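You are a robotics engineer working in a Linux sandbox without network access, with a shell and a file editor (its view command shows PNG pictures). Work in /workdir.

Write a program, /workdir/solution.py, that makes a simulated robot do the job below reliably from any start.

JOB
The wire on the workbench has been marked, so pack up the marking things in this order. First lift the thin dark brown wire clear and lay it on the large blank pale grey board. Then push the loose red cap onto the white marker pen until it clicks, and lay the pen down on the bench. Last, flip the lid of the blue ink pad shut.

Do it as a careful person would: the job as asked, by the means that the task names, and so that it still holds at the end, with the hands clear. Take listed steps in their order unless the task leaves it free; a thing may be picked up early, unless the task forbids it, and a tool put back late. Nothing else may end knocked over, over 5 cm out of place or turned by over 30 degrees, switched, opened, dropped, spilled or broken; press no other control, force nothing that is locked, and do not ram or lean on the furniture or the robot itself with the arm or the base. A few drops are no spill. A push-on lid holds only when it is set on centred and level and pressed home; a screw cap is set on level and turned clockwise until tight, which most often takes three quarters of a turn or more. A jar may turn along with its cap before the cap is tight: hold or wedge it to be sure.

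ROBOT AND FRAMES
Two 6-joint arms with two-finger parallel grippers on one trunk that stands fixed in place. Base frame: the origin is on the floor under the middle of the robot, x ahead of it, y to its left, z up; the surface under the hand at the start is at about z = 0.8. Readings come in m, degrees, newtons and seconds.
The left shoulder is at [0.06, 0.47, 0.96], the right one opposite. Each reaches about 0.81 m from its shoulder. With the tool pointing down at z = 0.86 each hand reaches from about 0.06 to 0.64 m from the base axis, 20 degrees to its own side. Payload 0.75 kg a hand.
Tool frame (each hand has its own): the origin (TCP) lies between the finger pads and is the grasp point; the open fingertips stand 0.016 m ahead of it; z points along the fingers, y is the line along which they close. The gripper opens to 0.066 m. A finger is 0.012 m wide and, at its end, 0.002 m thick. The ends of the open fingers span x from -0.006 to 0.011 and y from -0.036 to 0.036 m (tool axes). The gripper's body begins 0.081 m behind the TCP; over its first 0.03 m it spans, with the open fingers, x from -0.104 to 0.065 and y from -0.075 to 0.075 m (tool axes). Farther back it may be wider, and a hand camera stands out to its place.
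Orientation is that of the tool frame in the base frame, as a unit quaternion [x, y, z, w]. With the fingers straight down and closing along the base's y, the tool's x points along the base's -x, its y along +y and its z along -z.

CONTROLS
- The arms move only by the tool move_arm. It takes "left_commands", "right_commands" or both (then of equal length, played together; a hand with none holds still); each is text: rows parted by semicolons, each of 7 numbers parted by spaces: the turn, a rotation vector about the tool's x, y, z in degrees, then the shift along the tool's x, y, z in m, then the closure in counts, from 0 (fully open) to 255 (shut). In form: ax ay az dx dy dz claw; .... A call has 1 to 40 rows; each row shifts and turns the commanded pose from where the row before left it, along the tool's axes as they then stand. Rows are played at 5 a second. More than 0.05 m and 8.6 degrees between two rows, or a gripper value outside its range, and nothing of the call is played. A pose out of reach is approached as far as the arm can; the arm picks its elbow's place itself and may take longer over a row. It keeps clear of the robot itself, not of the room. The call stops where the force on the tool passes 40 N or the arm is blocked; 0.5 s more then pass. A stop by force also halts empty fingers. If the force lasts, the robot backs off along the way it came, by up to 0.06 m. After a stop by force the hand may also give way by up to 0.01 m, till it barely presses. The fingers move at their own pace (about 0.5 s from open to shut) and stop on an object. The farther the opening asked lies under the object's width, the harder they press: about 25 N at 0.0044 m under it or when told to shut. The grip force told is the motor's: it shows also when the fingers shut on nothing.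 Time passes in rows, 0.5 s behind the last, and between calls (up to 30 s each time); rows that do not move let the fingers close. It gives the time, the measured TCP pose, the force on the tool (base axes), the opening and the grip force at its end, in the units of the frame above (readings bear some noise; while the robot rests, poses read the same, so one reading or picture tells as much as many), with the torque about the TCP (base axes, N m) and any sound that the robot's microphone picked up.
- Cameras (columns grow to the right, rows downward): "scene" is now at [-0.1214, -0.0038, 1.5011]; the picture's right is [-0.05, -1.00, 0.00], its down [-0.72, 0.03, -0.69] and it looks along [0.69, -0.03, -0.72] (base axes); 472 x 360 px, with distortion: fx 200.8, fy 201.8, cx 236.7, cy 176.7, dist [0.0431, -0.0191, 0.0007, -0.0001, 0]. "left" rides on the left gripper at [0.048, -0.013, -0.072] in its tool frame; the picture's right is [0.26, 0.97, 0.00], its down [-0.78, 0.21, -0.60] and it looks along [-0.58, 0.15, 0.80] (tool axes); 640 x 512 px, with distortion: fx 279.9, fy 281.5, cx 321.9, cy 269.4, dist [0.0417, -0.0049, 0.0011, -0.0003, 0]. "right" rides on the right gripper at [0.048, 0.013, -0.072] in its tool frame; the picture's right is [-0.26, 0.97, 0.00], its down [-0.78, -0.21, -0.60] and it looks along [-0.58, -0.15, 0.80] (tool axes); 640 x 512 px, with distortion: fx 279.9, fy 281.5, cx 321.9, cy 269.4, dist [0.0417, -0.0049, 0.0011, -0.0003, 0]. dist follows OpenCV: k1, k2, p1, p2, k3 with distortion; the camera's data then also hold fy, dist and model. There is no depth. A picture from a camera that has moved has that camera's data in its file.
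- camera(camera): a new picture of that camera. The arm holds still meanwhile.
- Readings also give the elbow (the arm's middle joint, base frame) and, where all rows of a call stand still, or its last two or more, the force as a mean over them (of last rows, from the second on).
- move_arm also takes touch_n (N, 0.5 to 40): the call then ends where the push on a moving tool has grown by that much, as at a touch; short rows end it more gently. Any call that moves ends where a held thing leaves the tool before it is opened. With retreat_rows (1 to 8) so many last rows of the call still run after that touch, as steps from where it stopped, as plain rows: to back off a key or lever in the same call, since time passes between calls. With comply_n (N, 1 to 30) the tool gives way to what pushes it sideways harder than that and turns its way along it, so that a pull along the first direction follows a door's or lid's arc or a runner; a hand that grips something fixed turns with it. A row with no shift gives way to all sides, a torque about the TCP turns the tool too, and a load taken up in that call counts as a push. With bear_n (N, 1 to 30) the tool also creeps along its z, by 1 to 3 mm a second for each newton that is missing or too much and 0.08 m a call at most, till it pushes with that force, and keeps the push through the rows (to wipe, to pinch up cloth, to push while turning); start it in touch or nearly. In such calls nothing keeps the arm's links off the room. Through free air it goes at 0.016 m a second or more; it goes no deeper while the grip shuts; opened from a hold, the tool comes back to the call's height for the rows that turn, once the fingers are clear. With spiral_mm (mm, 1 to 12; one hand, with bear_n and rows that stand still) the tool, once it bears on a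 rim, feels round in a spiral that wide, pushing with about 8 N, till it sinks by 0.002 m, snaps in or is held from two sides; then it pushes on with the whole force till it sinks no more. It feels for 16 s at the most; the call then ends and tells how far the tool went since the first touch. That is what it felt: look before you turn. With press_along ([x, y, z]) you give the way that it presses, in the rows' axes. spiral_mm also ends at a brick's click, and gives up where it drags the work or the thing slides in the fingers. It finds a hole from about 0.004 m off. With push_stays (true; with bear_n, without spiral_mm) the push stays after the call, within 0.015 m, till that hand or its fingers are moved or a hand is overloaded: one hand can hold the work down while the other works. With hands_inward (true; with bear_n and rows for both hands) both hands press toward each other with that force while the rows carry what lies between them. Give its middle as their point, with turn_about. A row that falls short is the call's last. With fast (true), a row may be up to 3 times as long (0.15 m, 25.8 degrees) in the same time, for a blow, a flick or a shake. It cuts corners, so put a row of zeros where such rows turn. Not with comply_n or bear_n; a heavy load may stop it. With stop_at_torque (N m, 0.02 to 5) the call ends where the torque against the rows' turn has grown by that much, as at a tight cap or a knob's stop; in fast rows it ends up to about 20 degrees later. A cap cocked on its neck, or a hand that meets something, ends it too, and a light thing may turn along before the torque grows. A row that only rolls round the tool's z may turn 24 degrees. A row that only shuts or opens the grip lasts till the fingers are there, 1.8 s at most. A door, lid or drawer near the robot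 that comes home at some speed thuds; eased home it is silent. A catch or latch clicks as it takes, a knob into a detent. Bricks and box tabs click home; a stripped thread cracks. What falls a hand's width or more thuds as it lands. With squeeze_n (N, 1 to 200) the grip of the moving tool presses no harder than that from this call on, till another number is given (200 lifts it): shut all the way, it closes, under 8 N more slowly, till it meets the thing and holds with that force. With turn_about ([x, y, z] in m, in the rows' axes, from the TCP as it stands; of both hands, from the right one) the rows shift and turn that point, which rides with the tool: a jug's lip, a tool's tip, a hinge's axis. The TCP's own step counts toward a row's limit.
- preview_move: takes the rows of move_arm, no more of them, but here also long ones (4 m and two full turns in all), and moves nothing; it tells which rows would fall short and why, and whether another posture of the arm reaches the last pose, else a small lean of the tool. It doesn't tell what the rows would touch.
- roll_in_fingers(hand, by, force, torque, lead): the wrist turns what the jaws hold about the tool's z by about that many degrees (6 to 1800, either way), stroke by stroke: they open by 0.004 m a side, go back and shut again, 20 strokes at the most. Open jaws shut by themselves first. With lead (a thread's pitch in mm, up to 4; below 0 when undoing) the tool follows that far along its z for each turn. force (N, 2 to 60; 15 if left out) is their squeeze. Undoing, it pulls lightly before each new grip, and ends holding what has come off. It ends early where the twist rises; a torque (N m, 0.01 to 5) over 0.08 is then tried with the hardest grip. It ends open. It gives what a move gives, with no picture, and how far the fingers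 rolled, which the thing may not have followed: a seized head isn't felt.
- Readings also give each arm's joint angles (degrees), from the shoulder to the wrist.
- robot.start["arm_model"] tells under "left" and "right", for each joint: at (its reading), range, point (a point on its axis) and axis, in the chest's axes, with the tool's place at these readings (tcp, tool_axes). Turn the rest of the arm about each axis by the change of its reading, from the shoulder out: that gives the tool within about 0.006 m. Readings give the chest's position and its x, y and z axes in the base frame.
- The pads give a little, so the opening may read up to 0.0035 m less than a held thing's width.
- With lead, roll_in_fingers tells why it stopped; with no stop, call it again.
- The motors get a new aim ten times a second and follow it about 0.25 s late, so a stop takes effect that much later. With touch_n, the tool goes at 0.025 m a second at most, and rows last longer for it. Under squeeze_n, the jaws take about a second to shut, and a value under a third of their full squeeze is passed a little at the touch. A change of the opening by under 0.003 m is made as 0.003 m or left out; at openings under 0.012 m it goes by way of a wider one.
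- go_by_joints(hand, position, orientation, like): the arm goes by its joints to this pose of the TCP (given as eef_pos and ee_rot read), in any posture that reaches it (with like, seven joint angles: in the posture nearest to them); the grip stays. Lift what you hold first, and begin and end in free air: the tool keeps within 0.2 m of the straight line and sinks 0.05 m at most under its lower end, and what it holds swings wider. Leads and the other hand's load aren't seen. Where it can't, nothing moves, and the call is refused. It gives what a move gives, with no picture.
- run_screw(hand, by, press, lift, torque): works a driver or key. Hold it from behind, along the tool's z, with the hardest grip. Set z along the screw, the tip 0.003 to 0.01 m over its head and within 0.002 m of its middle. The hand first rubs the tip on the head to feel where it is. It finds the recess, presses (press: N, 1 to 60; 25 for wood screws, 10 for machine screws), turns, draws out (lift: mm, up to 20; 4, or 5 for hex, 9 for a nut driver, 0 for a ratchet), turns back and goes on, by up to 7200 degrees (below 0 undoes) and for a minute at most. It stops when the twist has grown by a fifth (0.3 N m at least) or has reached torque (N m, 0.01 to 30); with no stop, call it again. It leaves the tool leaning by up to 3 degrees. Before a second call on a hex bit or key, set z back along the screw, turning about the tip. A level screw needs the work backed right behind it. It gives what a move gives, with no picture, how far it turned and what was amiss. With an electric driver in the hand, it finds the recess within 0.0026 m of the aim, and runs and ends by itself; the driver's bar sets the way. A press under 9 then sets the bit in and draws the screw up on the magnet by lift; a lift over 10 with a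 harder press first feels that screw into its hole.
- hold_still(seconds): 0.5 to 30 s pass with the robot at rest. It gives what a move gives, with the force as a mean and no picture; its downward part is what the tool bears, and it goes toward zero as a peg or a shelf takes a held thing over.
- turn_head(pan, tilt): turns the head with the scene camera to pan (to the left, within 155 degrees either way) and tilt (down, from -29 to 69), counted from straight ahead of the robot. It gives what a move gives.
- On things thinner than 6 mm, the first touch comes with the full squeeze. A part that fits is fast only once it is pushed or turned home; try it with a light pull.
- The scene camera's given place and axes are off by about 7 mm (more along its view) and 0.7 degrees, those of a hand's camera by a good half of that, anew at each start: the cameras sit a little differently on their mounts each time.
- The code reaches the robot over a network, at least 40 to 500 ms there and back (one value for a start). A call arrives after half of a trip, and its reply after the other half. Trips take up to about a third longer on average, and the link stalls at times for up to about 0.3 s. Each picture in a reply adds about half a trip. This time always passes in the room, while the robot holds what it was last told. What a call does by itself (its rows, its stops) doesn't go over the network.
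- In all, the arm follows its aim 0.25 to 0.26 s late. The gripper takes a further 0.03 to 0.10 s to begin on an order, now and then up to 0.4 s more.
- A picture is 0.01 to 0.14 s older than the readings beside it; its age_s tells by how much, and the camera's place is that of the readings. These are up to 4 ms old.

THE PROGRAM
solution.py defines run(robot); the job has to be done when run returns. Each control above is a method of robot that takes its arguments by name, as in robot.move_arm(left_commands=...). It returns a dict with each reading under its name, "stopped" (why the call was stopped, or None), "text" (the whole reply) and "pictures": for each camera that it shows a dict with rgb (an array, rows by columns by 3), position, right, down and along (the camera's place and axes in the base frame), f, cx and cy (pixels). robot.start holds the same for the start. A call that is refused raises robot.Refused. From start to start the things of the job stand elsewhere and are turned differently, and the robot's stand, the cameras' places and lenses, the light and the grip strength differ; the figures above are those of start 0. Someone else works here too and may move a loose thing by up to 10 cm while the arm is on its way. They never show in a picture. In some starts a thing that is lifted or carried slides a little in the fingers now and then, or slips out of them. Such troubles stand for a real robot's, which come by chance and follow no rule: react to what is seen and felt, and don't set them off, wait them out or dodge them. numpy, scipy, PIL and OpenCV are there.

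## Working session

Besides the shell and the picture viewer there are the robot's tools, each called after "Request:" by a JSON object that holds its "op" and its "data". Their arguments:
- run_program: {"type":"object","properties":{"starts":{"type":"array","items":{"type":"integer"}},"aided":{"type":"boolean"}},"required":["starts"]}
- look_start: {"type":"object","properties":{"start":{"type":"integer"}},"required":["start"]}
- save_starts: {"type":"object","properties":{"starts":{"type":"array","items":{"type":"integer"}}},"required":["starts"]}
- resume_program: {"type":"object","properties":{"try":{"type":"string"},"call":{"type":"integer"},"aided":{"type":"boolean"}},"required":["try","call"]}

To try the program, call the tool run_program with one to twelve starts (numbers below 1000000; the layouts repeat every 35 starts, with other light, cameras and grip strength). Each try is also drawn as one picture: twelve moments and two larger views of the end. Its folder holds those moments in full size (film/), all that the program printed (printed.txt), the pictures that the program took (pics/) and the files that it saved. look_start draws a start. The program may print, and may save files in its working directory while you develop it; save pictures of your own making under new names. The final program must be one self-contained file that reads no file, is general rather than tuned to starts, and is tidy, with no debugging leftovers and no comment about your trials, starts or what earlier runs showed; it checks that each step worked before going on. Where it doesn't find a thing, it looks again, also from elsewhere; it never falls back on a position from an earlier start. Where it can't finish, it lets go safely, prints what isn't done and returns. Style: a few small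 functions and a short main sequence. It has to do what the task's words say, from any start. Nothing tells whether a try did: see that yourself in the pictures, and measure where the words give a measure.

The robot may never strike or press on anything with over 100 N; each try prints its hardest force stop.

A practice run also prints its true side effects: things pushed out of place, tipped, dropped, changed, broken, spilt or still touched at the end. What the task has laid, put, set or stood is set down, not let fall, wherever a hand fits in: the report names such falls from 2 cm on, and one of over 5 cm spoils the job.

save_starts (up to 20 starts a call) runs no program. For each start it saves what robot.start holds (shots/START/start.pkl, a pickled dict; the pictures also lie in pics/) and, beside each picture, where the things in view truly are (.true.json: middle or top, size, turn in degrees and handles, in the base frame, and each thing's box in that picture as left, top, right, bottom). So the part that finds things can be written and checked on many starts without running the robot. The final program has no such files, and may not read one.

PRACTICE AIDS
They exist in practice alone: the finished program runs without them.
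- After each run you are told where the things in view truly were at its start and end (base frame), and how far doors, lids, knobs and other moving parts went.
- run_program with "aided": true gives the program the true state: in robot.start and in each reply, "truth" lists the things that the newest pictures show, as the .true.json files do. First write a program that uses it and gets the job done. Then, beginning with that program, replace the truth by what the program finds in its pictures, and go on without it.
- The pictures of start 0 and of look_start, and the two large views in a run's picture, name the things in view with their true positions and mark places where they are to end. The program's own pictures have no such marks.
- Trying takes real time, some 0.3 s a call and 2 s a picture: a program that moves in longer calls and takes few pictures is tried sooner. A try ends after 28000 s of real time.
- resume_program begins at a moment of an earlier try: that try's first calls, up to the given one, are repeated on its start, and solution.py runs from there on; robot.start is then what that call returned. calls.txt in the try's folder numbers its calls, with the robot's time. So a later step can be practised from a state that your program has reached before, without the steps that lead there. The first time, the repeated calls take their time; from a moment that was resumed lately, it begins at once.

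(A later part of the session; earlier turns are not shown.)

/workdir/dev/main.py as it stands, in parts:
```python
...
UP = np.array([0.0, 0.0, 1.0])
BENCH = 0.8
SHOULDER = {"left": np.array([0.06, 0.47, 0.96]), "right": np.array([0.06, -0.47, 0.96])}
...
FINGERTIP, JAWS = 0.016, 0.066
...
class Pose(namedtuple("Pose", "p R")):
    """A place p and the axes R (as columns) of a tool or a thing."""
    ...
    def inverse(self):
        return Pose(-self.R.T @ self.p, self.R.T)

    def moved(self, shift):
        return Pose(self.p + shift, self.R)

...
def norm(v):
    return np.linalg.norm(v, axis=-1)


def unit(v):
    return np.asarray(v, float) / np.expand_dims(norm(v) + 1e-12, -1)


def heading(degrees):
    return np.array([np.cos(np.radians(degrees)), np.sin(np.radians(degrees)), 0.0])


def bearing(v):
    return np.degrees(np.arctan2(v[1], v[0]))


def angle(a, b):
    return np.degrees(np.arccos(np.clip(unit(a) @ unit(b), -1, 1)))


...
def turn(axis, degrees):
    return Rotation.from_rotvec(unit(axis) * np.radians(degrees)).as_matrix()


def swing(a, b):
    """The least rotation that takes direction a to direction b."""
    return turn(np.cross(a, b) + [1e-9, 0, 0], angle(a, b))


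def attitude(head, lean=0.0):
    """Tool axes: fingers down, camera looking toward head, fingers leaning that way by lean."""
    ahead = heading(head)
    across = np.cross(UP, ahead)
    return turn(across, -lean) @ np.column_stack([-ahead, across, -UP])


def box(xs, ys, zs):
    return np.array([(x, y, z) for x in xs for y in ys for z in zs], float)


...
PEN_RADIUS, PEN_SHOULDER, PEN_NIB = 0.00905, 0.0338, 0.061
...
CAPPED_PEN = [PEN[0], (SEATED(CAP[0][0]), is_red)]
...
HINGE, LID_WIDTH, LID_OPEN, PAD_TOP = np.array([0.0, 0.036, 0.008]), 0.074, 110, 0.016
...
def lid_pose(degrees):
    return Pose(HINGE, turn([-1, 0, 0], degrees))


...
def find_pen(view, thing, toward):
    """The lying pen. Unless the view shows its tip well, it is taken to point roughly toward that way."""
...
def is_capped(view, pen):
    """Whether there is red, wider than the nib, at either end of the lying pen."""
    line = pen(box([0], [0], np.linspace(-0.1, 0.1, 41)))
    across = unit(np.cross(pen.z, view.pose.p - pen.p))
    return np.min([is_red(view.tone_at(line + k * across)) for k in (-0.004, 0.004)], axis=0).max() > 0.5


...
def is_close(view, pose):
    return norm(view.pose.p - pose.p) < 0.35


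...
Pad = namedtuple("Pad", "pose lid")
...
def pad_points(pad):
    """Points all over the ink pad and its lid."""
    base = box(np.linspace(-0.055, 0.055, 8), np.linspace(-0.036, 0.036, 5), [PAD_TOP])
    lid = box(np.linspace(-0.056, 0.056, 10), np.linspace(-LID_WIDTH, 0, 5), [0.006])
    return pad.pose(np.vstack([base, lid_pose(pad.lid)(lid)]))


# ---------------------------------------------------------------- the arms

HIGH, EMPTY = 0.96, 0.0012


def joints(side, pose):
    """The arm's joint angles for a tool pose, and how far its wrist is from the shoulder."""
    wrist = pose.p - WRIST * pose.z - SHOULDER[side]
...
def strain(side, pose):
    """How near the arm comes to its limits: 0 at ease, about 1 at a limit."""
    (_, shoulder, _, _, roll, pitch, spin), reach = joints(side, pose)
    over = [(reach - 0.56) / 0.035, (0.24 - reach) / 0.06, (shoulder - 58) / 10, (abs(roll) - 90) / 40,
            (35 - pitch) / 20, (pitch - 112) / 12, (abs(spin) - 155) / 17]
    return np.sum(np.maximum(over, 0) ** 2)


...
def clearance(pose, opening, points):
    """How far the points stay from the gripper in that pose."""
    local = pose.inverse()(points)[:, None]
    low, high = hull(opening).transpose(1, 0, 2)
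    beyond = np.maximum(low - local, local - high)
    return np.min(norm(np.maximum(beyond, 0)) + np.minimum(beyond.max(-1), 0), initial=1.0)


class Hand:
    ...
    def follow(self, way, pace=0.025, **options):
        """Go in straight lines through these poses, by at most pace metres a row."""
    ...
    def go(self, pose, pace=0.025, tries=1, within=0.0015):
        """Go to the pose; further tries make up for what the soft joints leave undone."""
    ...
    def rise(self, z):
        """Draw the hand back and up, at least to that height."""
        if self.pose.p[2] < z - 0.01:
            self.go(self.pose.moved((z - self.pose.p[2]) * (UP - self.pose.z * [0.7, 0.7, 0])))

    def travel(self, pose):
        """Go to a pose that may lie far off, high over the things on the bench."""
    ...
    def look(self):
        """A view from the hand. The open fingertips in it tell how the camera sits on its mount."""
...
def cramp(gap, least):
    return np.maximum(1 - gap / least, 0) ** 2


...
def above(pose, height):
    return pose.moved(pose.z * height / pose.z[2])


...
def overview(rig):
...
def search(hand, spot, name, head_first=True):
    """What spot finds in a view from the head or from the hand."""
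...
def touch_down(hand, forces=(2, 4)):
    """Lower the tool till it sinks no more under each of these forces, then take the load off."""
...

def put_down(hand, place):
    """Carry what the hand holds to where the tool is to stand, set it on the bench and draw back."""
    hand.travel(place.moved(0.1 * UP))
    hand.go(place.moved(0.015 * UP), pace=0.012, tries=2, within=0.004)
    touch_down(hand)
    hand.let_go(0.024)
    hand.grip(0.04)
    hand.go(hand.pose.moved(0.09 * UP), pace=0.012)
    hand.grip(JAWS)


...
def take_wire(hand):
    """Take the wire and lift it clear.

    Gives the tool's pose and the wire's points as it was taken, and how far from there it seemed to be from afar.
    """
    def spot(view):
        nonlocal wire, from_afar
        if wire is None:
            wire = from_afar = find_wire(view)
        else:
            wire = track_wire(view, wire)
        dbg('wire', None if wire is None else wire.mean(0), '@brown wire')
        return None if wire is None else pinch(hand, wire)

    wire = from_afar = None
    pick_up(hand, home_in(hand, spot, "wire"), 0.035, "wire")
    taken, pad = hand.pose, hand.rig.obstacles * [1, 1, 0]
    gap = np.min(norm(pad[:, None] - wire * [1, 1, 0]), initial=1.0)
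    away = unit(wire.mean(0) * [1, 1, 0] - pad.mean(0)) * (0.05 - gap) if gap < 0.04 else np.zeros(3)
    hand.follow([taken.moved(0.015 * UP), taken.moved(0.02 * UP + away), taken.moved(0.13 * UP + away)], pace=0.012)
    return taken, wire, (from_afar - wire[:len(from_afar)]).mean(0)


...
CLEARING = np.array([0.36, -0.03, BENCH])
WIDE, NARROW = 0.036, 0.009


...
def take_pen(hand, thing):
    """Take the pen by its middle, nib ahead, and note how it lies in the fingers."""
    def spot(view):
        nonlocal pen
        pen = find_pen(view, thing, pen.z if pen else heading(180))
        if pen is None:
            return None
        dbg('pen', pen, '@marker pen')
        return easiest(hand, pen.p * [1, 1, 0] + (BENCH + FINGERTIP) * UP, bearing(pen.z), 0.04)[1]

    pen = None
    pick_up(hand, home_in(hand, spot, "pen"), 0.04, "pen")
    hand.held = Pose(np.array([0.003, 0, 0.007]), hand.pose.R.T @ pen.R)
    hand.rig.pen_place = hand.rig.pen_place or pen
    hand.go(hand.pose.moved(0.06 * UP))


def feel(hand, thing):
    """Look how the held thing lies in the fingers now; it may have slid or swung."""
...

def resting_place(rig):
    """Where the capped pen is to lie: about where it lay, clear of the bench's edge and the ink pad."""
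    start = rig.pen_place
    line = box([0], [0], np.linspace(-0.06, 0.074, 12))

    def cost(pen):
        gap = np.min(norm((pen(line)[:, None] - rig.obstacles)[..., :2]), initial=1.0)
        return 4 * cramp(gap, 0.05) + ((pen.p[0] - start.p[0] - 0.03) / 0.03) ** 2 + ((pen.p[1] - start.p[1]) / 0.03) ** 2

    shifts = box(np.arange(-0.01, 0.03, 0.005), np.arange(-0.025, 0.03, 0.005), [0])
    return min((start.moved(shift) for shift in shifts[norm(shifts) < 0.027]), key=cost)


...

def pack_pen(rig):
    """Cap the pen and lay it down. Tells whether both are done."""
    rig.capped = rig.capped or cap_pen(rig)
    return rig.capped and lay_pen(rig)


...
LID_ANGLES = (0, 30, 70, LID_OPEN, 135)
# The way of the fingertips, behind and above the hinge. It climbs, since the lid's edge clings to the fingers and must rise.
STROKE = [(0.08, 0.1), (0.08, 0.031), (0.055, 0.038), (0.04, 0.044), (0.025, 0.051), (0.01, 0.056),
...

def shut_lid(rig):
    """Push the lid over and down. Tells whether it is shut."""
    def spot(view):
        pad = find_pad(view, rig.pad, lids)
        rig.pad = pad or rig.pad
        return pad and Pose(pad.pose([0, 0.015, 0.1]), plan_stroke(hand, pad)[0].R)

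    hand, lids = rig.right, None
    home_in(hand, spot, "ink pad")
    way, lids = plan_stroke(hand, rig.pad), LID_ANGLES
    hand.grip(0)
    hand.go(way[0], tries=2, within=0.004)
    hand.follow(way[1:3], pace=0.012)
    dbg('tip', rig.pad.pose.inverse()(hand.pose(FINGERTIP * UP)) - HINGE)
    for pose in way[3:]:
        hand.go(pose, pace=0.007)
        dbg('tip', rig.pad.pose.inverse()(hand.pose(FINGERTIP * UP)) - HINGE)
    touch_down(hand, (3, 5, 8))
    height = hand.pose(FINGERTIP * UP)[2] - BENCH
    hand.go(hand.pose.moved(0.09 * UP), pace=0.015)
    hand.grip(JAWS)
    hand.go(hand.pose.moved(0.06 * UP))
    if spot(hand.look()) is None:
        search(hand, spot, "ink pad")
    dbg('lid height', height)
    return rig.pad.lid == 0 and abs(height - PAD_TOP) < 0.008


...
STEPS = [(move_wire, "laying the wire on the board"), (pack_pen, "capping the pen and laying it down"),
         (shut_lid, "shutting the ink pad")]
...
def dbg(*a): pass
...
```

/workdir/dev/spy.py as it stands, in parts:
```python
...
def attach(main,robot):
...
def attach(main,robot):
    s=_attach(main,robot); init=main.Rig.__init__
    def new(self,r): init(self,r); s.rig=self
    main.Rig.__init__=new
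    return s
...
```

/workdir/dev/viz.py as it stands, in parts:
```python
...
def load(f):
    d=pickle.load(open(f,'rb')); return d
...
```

View /workdir/dev/m.png

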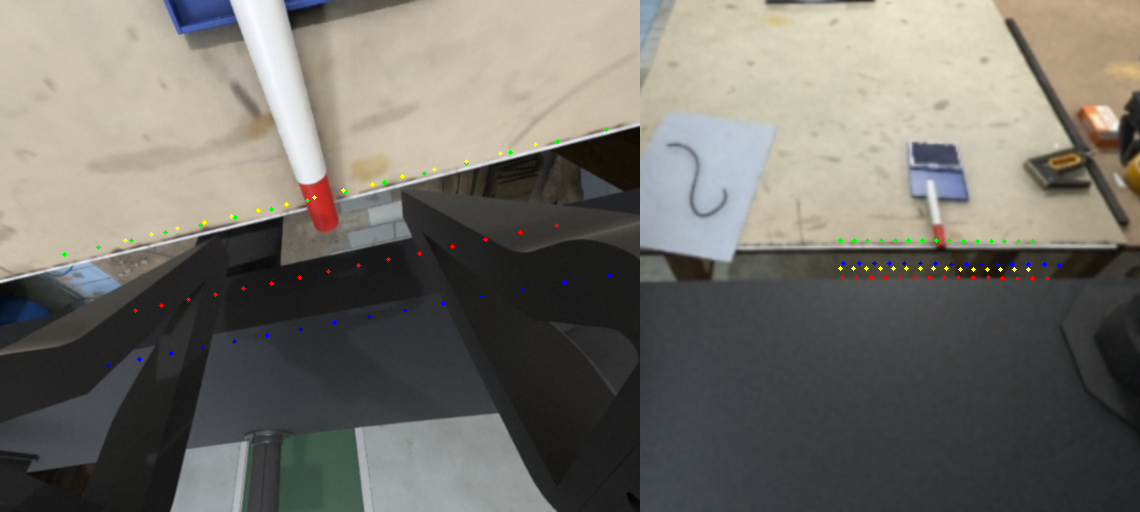

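```bash
cd /workdir; python3 - <<'E'
def sub(p,a,b):
    s=open(p).read(); assert a in s,(p,a); open(p,'w').write(s.replace(a,b))
sub('src/c_find.py','''    return pad.pose(np.vstack([base, lid_pose(pad.lid)(lid)]))
''','''    return pad.pose(np.vstack([base, lid_pose(pad.lid)(lid)]))


def pad_gap(pad, points):
    """How far the points keep from the ink pad with its open lid, as seen from above. Below 0 they overlap."""
    if pad is None:
        return 1.0
    beyond = abs(pad.pose.inverse()(points)[:, :2] - [0, 0.017]) - [0.056, 0.053]
    return np.min(norm(np.maximum(beyond, 0)) + np.minimum(beyond.max(-1), 0))
''')
sub('src/e_take.py','''def put_down(hand, place):
    """Carry what the hand holds to where the tool is to stand, set it on the bench and draw back."""
    hand.travel(place.moved(0.1 * UP))
    hand.go(place.moved(0.015 * UP), pace=0.012, tries=2, within=0.004)
''','''def sidestep(rig, points):
    """A short level shift that takes these points clear of the ink pad, whose lid may overhang them."""
    shifts = box(np.arange(-0.02, 0.065, 0.01), np.arange(-0.06, 0.065, 0.01), [0])
    return min(shifts, key=lambda shift: 4 * cramp(pad_gap(rig.pad, points + shift), 0.04) + (norm(shift) / 0.06) ** 2)


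def lift(hand, points, height):
    """Lift the thing that lies along these points."""
    start, aside = hand.pose, sidestep(hand.rig, points)
    hand.follow([start.moved(shift) for shift in (0.012 * UP, 0.016 * UP + aside, height * UP + aside)], pace=0.012)


def put_down(hand, place, aside=0.0):
    """Carry what the hand holds to where the tool is to stand, coming down that far aside, set it down and draw back."""
    hand.travel(place.moved(0.1 * UP + aside))
    for shift in aside, 0.0:
        hand.go(place.moved(0.015 * UP + shift), pace=0.012, tries=2, within=0.004)
''')
sub('src/f_wire.py','''    taken, pad = hand.pose, hand.rig.obstacles * [1, 1, 0]
    gap = np.min(norm(pad[:, None] - wire * [1, 1, 0]), initial=1.0)
    away = unit(wire.mean(0) * [1, 1, 0] - pad.mean(0)) * (0.05 - gap) if gap < 0.04 else np.zeros(3)
    hand.follow([taken.moved(0.015 * UP), taken.moved(0.02 * UP + away), taken.moved(0.13 * UP + away)], pace=0.012)
''','''    taken = hand.pose
    lift(hand, wire, 0.13)
''')
sub('src/g_cap.py','''WIDE, NARROW = 0.036, 0.009
''','''PEN_LINE = box([0], [0], np.linspace(-0.061, 0.074, 12))
WIDE, NARROW = 0.036, 0.009
''')
sub('src/g_cap.py','''    hand.rig.pen_place = hand.rig.pen_place or pen
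    hand.go(hand.pose.moved(0.06 * UP))
''','''    hand.rig.pen_place = hand.rig.pen_place or pen
    lift(hand, pen(PEN_LINE), 0.1)
''')
s=open('src/g_cap.py').read()
a=s.index('def resting_place'); b=s.index('def pack_pen')
s=s[:a]+'''def plan_resting(hand):
    """The capped pen's pose about where it lay, off the bench's edge and the ink pad, and the tool's pose for that."""
    options, start, obstacles = [], hand.rig.pen_place, hand.rig.obstacles
    for x, y, degrees in box(np.arange(-0.005, 0.03, 0.005), np.arange(-0.03, 0.035, 0.005), [-15, 0, 15]):
        if np.hypot(x, y) < 0.031:
            axis = heading(bearing(start.z) + degrees)
            pen = Pose(np.r_[start.p[:2] + [x, y], BENCH + PEN_RADIUS], swing(UP, axis))
            axes = swing(attitude(bearing(axis)) @ hand.held.z, axis) @ attitude(bearing(axis))
            tool = Pose(pen.p - axes @ hand.held.p, axes)
            cost = 4 * cramp(pad_gap(hand.rig.pad, pen(PEN_LINE)), 0.04) + cramp(clearance(tool, 0.04, obstacles), 0.015)
            options.append((cost + (x / 0.03 - 0.9) ** 2 + (y / 0.03) ** 2 + (degrees / 25) ** 2, pen, tool))
    return min(options, key=first)[1:]


def lay_pen(rig):
    """Lay the capped pen down. Tells whether it lies where it should, with the cap still on."""
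    def spot(view):
        return find_pen(view, CAPPED_PEN, pen.z)

    hand = rig.right
    if not hand.load:
        take_pen(hand, CAPPED_PEN)
    overview(rig)
    feel(hand, CAPPED_PEN)
    pen, tool = plan_resting(hand)
    dbg('resting', pen, tool, sidestep(rig, pen(PEN_LINE)))
    put_down(hand, tool, sidestep(rig, pen(PEN_LINE)))
    view = hand.look()
    lying = spot(view)
    if lying and is_close(view, lying):
        rig.capped = is_capped(view, lying)
    else:
        lying = search(hand, spot, "pen")
    dbg('laid pen', pen, lying, rig.capped, '@marker pen')
    return rig.capped and norm((lying.p - rig.pen_place.p)[:2]) < 0.045


'''+s[b:]
open('src/g_cap.py','w').write(s)
s=open('src/h_lid.py').read()
a=s.index('# The way of the fingertips'); b=s.index('def shut_lid')
s=s[:a]+'''# The stroke, as the place of the fingers' flank behind the hinge and the height of their tips above it.
# It climbs till the lid is past upright, since the lid's edge clings to the fingers and must rise.
RISE = [(0.074, 0.02), (0.064, 0.02), (0.054, 0.022), (0.044, 0.029), (0.034, 0.037), (0.024, 0.044),
        (0.013, 0.051), (0.0, 0.056), (-0.015, 0.058)]
FALL = [(-0.026, 0.05), (-0.036, 0.038), (-0.045, 0.022)]


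def stroke(pad, axes):
    """The tool's poses that push the lid over with the flank of the shut fingers, which widen and may lean."""
    _, across, along = pad.pose.R[:, 1] @ axes
    overhang = max(0.15 + along + 0.5 * abs(across), 0)
    tips = [(behind + overhang * (0.07 - up), up) for behind, up in RISE] + FALL
    return [Pose(pad.pose(HINGE + [0, behind, up]) - FINGERTIP * axes[:, 2], axes) for behind, up in tips]


def plan_stroke(hand, pad):
    """The easiest stroke, with the fingers as upright and as square to the lid as the arm allows."""
    options, across = [], heading(bearing(pad.pose.p - SHOULDER[hand.side]) + 90)
    for flip, skew, lean in box([0, 180], [-12, 0, 12], range(0, 45, 3)):
        way = stroke(pad, turn(across, -lean) @ attitude(bearing(-pad.pose.R[:, 1]) + flip + skew))
        cost = sum(strain(hand.side, way[k]) for k in (0, 4, -1))
        options.append((cost + (lean / 20) ** 2 + (skew / 15) ** 2 + flip / 600, way))
    dbg('stroke', min(options, key=first)[0], min(options, key=first)[1][0], np.round(joints(hand.side, min(options, key=first)[1][0])[0]))
    return min(options, key=first)[1]


'''+s[b:]
a=s.index('    hand.go(way[0], tries=2'); b=s.index('    touch_down(hand, (3, 5, 8))')
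s=s[:a]+'''    hand.go(way[0].moved(0.08 * UP), tries=2, within=0.004)
    hand.go(way[0].moved(0.02 * UP), pace=0.012)
    for pose in way:
        hand.go(pose, pace=0.007, tries=3, within=0.005)
        dbg('tip', 1000 * (rig.pad.pose.inverse()(hand.pose(FINGERTIP * UP)) - HINGE).round(3), 1000 * (hand.pose.p - pose.p).round(3))
'''+s[b:]
open('src/h_lid.py','w').write(s)
E
python3 dev/build.py
cat > dev/lidonly.py <<'E'
import sys; sys.path.insert(0,'/workdir/dev')
import main, spy
def run(robot):
    main.STEPS=main.STEPS[2:]
    main.run(spy.attach(main,robot))
E
cp dev/lidonly.py solution.py
cd dev; cat > t_plan.py <<'E'
import json,glob,numpy as np,time,types
from main import *
seen={}
for f in sorted(glob.glob('/workdir/shots/*/pics/*scene.true.json')):
    s=int(f.split('/')[3])%35
    T={t['name']:t for t in [v for v in json.load(open(f)).values() if isinstance(v,list) and v and isinstance(v[0],dict)][0]}
    if s in seen or 'ink pad' not in T or 'marker pen' not in T: continue
    pad=Pad(Pose(np.array(T['ink pad']['centre'])*[1,1,0]+BENCH*UP,turn(UP,T['ink pad']['yaw'])),110)
    pen=Pose(np.array(T['marker pen']['centre']),swing(UP,heading(180)))
    rig=types.SimpleNamespace(pad=pad,pen_place=pen,obstacles=pad_points(pad))
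    hand=types.SimpleNamespace(side='right',rig=rig,held=Pose(np.array([.003,0,.007]),swing(UP,np.array([-1.,0,0]))))
    way=plan_stroke(hand,pad); p,t=plan_resting(hand)
    tip=way[0](FINGERTIP*UP)
    seen[s]='lean %2.0f over %3.0f strain %.1f spin %4.0f | pen %s %3.0f gap %3.0f aside %s lift %s tip-pen %3.0f'%(angle(way[0].z,-UP),np.degrees(pad.pose.R[:,1]@way[0].z),max(strain('right',w) for w in way),joints('right',way[0])[0][6],
        np.int32(np.round(1000*(p.p-pen.p)[:2])),bearing(-p.z),1000*pad_gap(pad,p(PEN_LINE)),np.int32(np.round(100*sidestep(rig,p(PEN_LINE))[:2])),np.int32(np.round(100*sidestep(rig,pen(PEN_LINE))[:2])),1000*norm((p(PEN_LINE)-tip)[:,:2]).min())
for s in sorted(seen): print(s,seen[s])
E
python3 t_plan.py
```

```text
0 lean  0 over   0 strain 0.0 spin  132 | pen [25 10]   0 gap  32 aside [0 1] lift [-1  1] tip-pen  45
1 lean 21 over  17 strain 0.2 spin  154 | pen [25  0]   0 gap 131 aside [0 0] lift [0 0] tip-pen 242
2 lean 15 over  -8 strain 0.2 spin   68 | pen [25  0]   0 gap  45 aside [0 0] lift [0 0] tip-pen  65
3 lean 18 over  11 strain 0.3 spin  139 | pen [25  0]   0 gap 214 aside [0 0] lift [0 0] tip-pen 278
4 lean  0 over   0 strain 0.0 spin   73 | pen [25  0]   0 gap 221 aside [0 0] lift [0 0] tip-pen 176
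5 lean  6 over  -6 strain 0.0 spin   15 | pen [25  0]   0 gap  96 aside [0 0] lift [0 0] tip-pen 121
6 lean  0 over   0 strain 0.0 spin  -50 | pen [25  0]   0 gap  87 aside [0 0] lift [0 0] tip-pen 220
7 lean  6 over  -3 strain 0.1 spin   72 | pen [25  0]   0 gap 176 aside [0 0] lift [0 0] tip-pen 136
8 lean  0 over   0 strain 0.0 spin   16 | pen [25  0]   0 gap 183 aside [0 0] lift [0 0] tip-pen 204
9 lean  0 over   0 strain 0.0 spin   12 | pen [20  5]   0 gap  37 aside [0 0] lift [0 0] tip-pen  99
10 lean  3 over  -3 strain 0.0 spin   26 | pen [ 5 -5]   0 gap  33 aside [-1  0] lift [-1  0] tip-pen  28
11 lean  0 over   0 strain 0.0 spin   97 | pen [25  0]   0 gap 148 aside [0 0] lift [0 0] tip-pen 140
12 lean 18 over  14 strain 0.3 spin  153 | pen [25  0]   0 gap  97 aside [0 0] lift [0 0] tip-pen 218
13 lean 21 over  16 strain 0.4 spin -152 | pen [25  0]   0 gap 192 aside [0 0] lift [0 0] tip-pen 366
14 lean  9 over   9 strain 0.1 spin   12 | pen [25  0]   0 gap 112 aside [0 0] lift [0 0] tip-pen 282
15 lean  0 over   0 strain 0.0 spin   54 | pen [-5  0]   0 gap  19 aside [-2  0] lift [-2  0] tip-pen  26
16 lean  0 over   0 strain 0.0 spin  -18 | pen [25  0]   0 gap  57 aside [0 0] lift [0 0] tip-pen 196
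17 lean  0 over   0 strain 0.0 spin   68 | pen [25  0]   0 gap 125 aside [0 0] lift [0 0] tip-pen  88
18 lean 15 over  11 strain 0.2 spin  145 | pen [25  0]   0 gap 194 aside [0 0] lift [0 0] tip-pen 265
19 lean  6 over   6 strain 0.0 spin    6 | pen [25  0]   0 gap  39 aside [0 0] lift [0 0] tip-pen 192
20 lean  0 over   0 strain 0.0 spin  -64 | pen [10  0]   0 gap  36 aside [-1  0] lift [0 0] tip-pen 167
21 lean  0 over   0 strain 0.0 spin   15 | pen [25  0]   0 gap  40 aside [0 0] lift [0 0] tip-pen 104
22 lean  6 over  -4 strain 0.0 spin   54 | pen [25  0]   0 gap 201 aside [0 0] lift [0 0] tip-pen 157
23 lean  0 over   0 strain 0.0 spin  -34 | pen [25  0]   0 gap  62 aside [0 0] lift [0 0] tip-pen 222
24 lean 21 over  19 strain 0.6 spin  -15 | pen [25  0]   0 gap 177 aside [0 0] lift [0 0] tip-pen 307
25 lean 12 over  11 strain 0.2 spin -160 | pen [15 -5]   0 gap  34 aside [-1  0] lift [0 0] tip-pen 197
26 lean  0 over   0 strain 0.0 spin   35 | pen [ 0 30]  15 gap  11 aside [0 3] lift [-1  6] tip-pen  58
27 lean  0 over   0 strain 0.0 spin  -64 | pen [15  5]   0 gap  33 aside [-1  0] lift [0 0] tip-pen 186
28 lean  0 over   0 strain 0.0 spin  -97 | pen [25  0]   0 gap  68 aside [0 0] lift [0 0] tip-pen 227
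29 lean  0 over   0 strain 0.0 spin   24 | pen [25  0]   0 gap 149 aside [0 0] lift [0 0] tip-pen 171
30 lean  0 over   0 strain 0.0 spin  -68 | pen [25  0]   0 gap 194 aside [0 0] lift [0 0] tip-pen 319
31 lean  0 over   0 strain 0.0 spin   93 | pen [25  0]   0 gap  52 aside [0 0] lift [0 0] tip-pen  69
32 lean  0 over   0 strain 0.0 spin  -75 | pen [25  0]   0 gap  75 aside [0 0] lift [0 0] tip-pen 237
33 lean 21 over  15 strain 0.6 spin -146 | pen [25  0]   0 gap 164 aside [0 0] lift [0 0] tip-pen 334
34 lean  0 over   0 strain 0.0 spin  126 | pen [25  0]   0 gap  49 aside [0 0] lift [0 0] tip-pen  69
```

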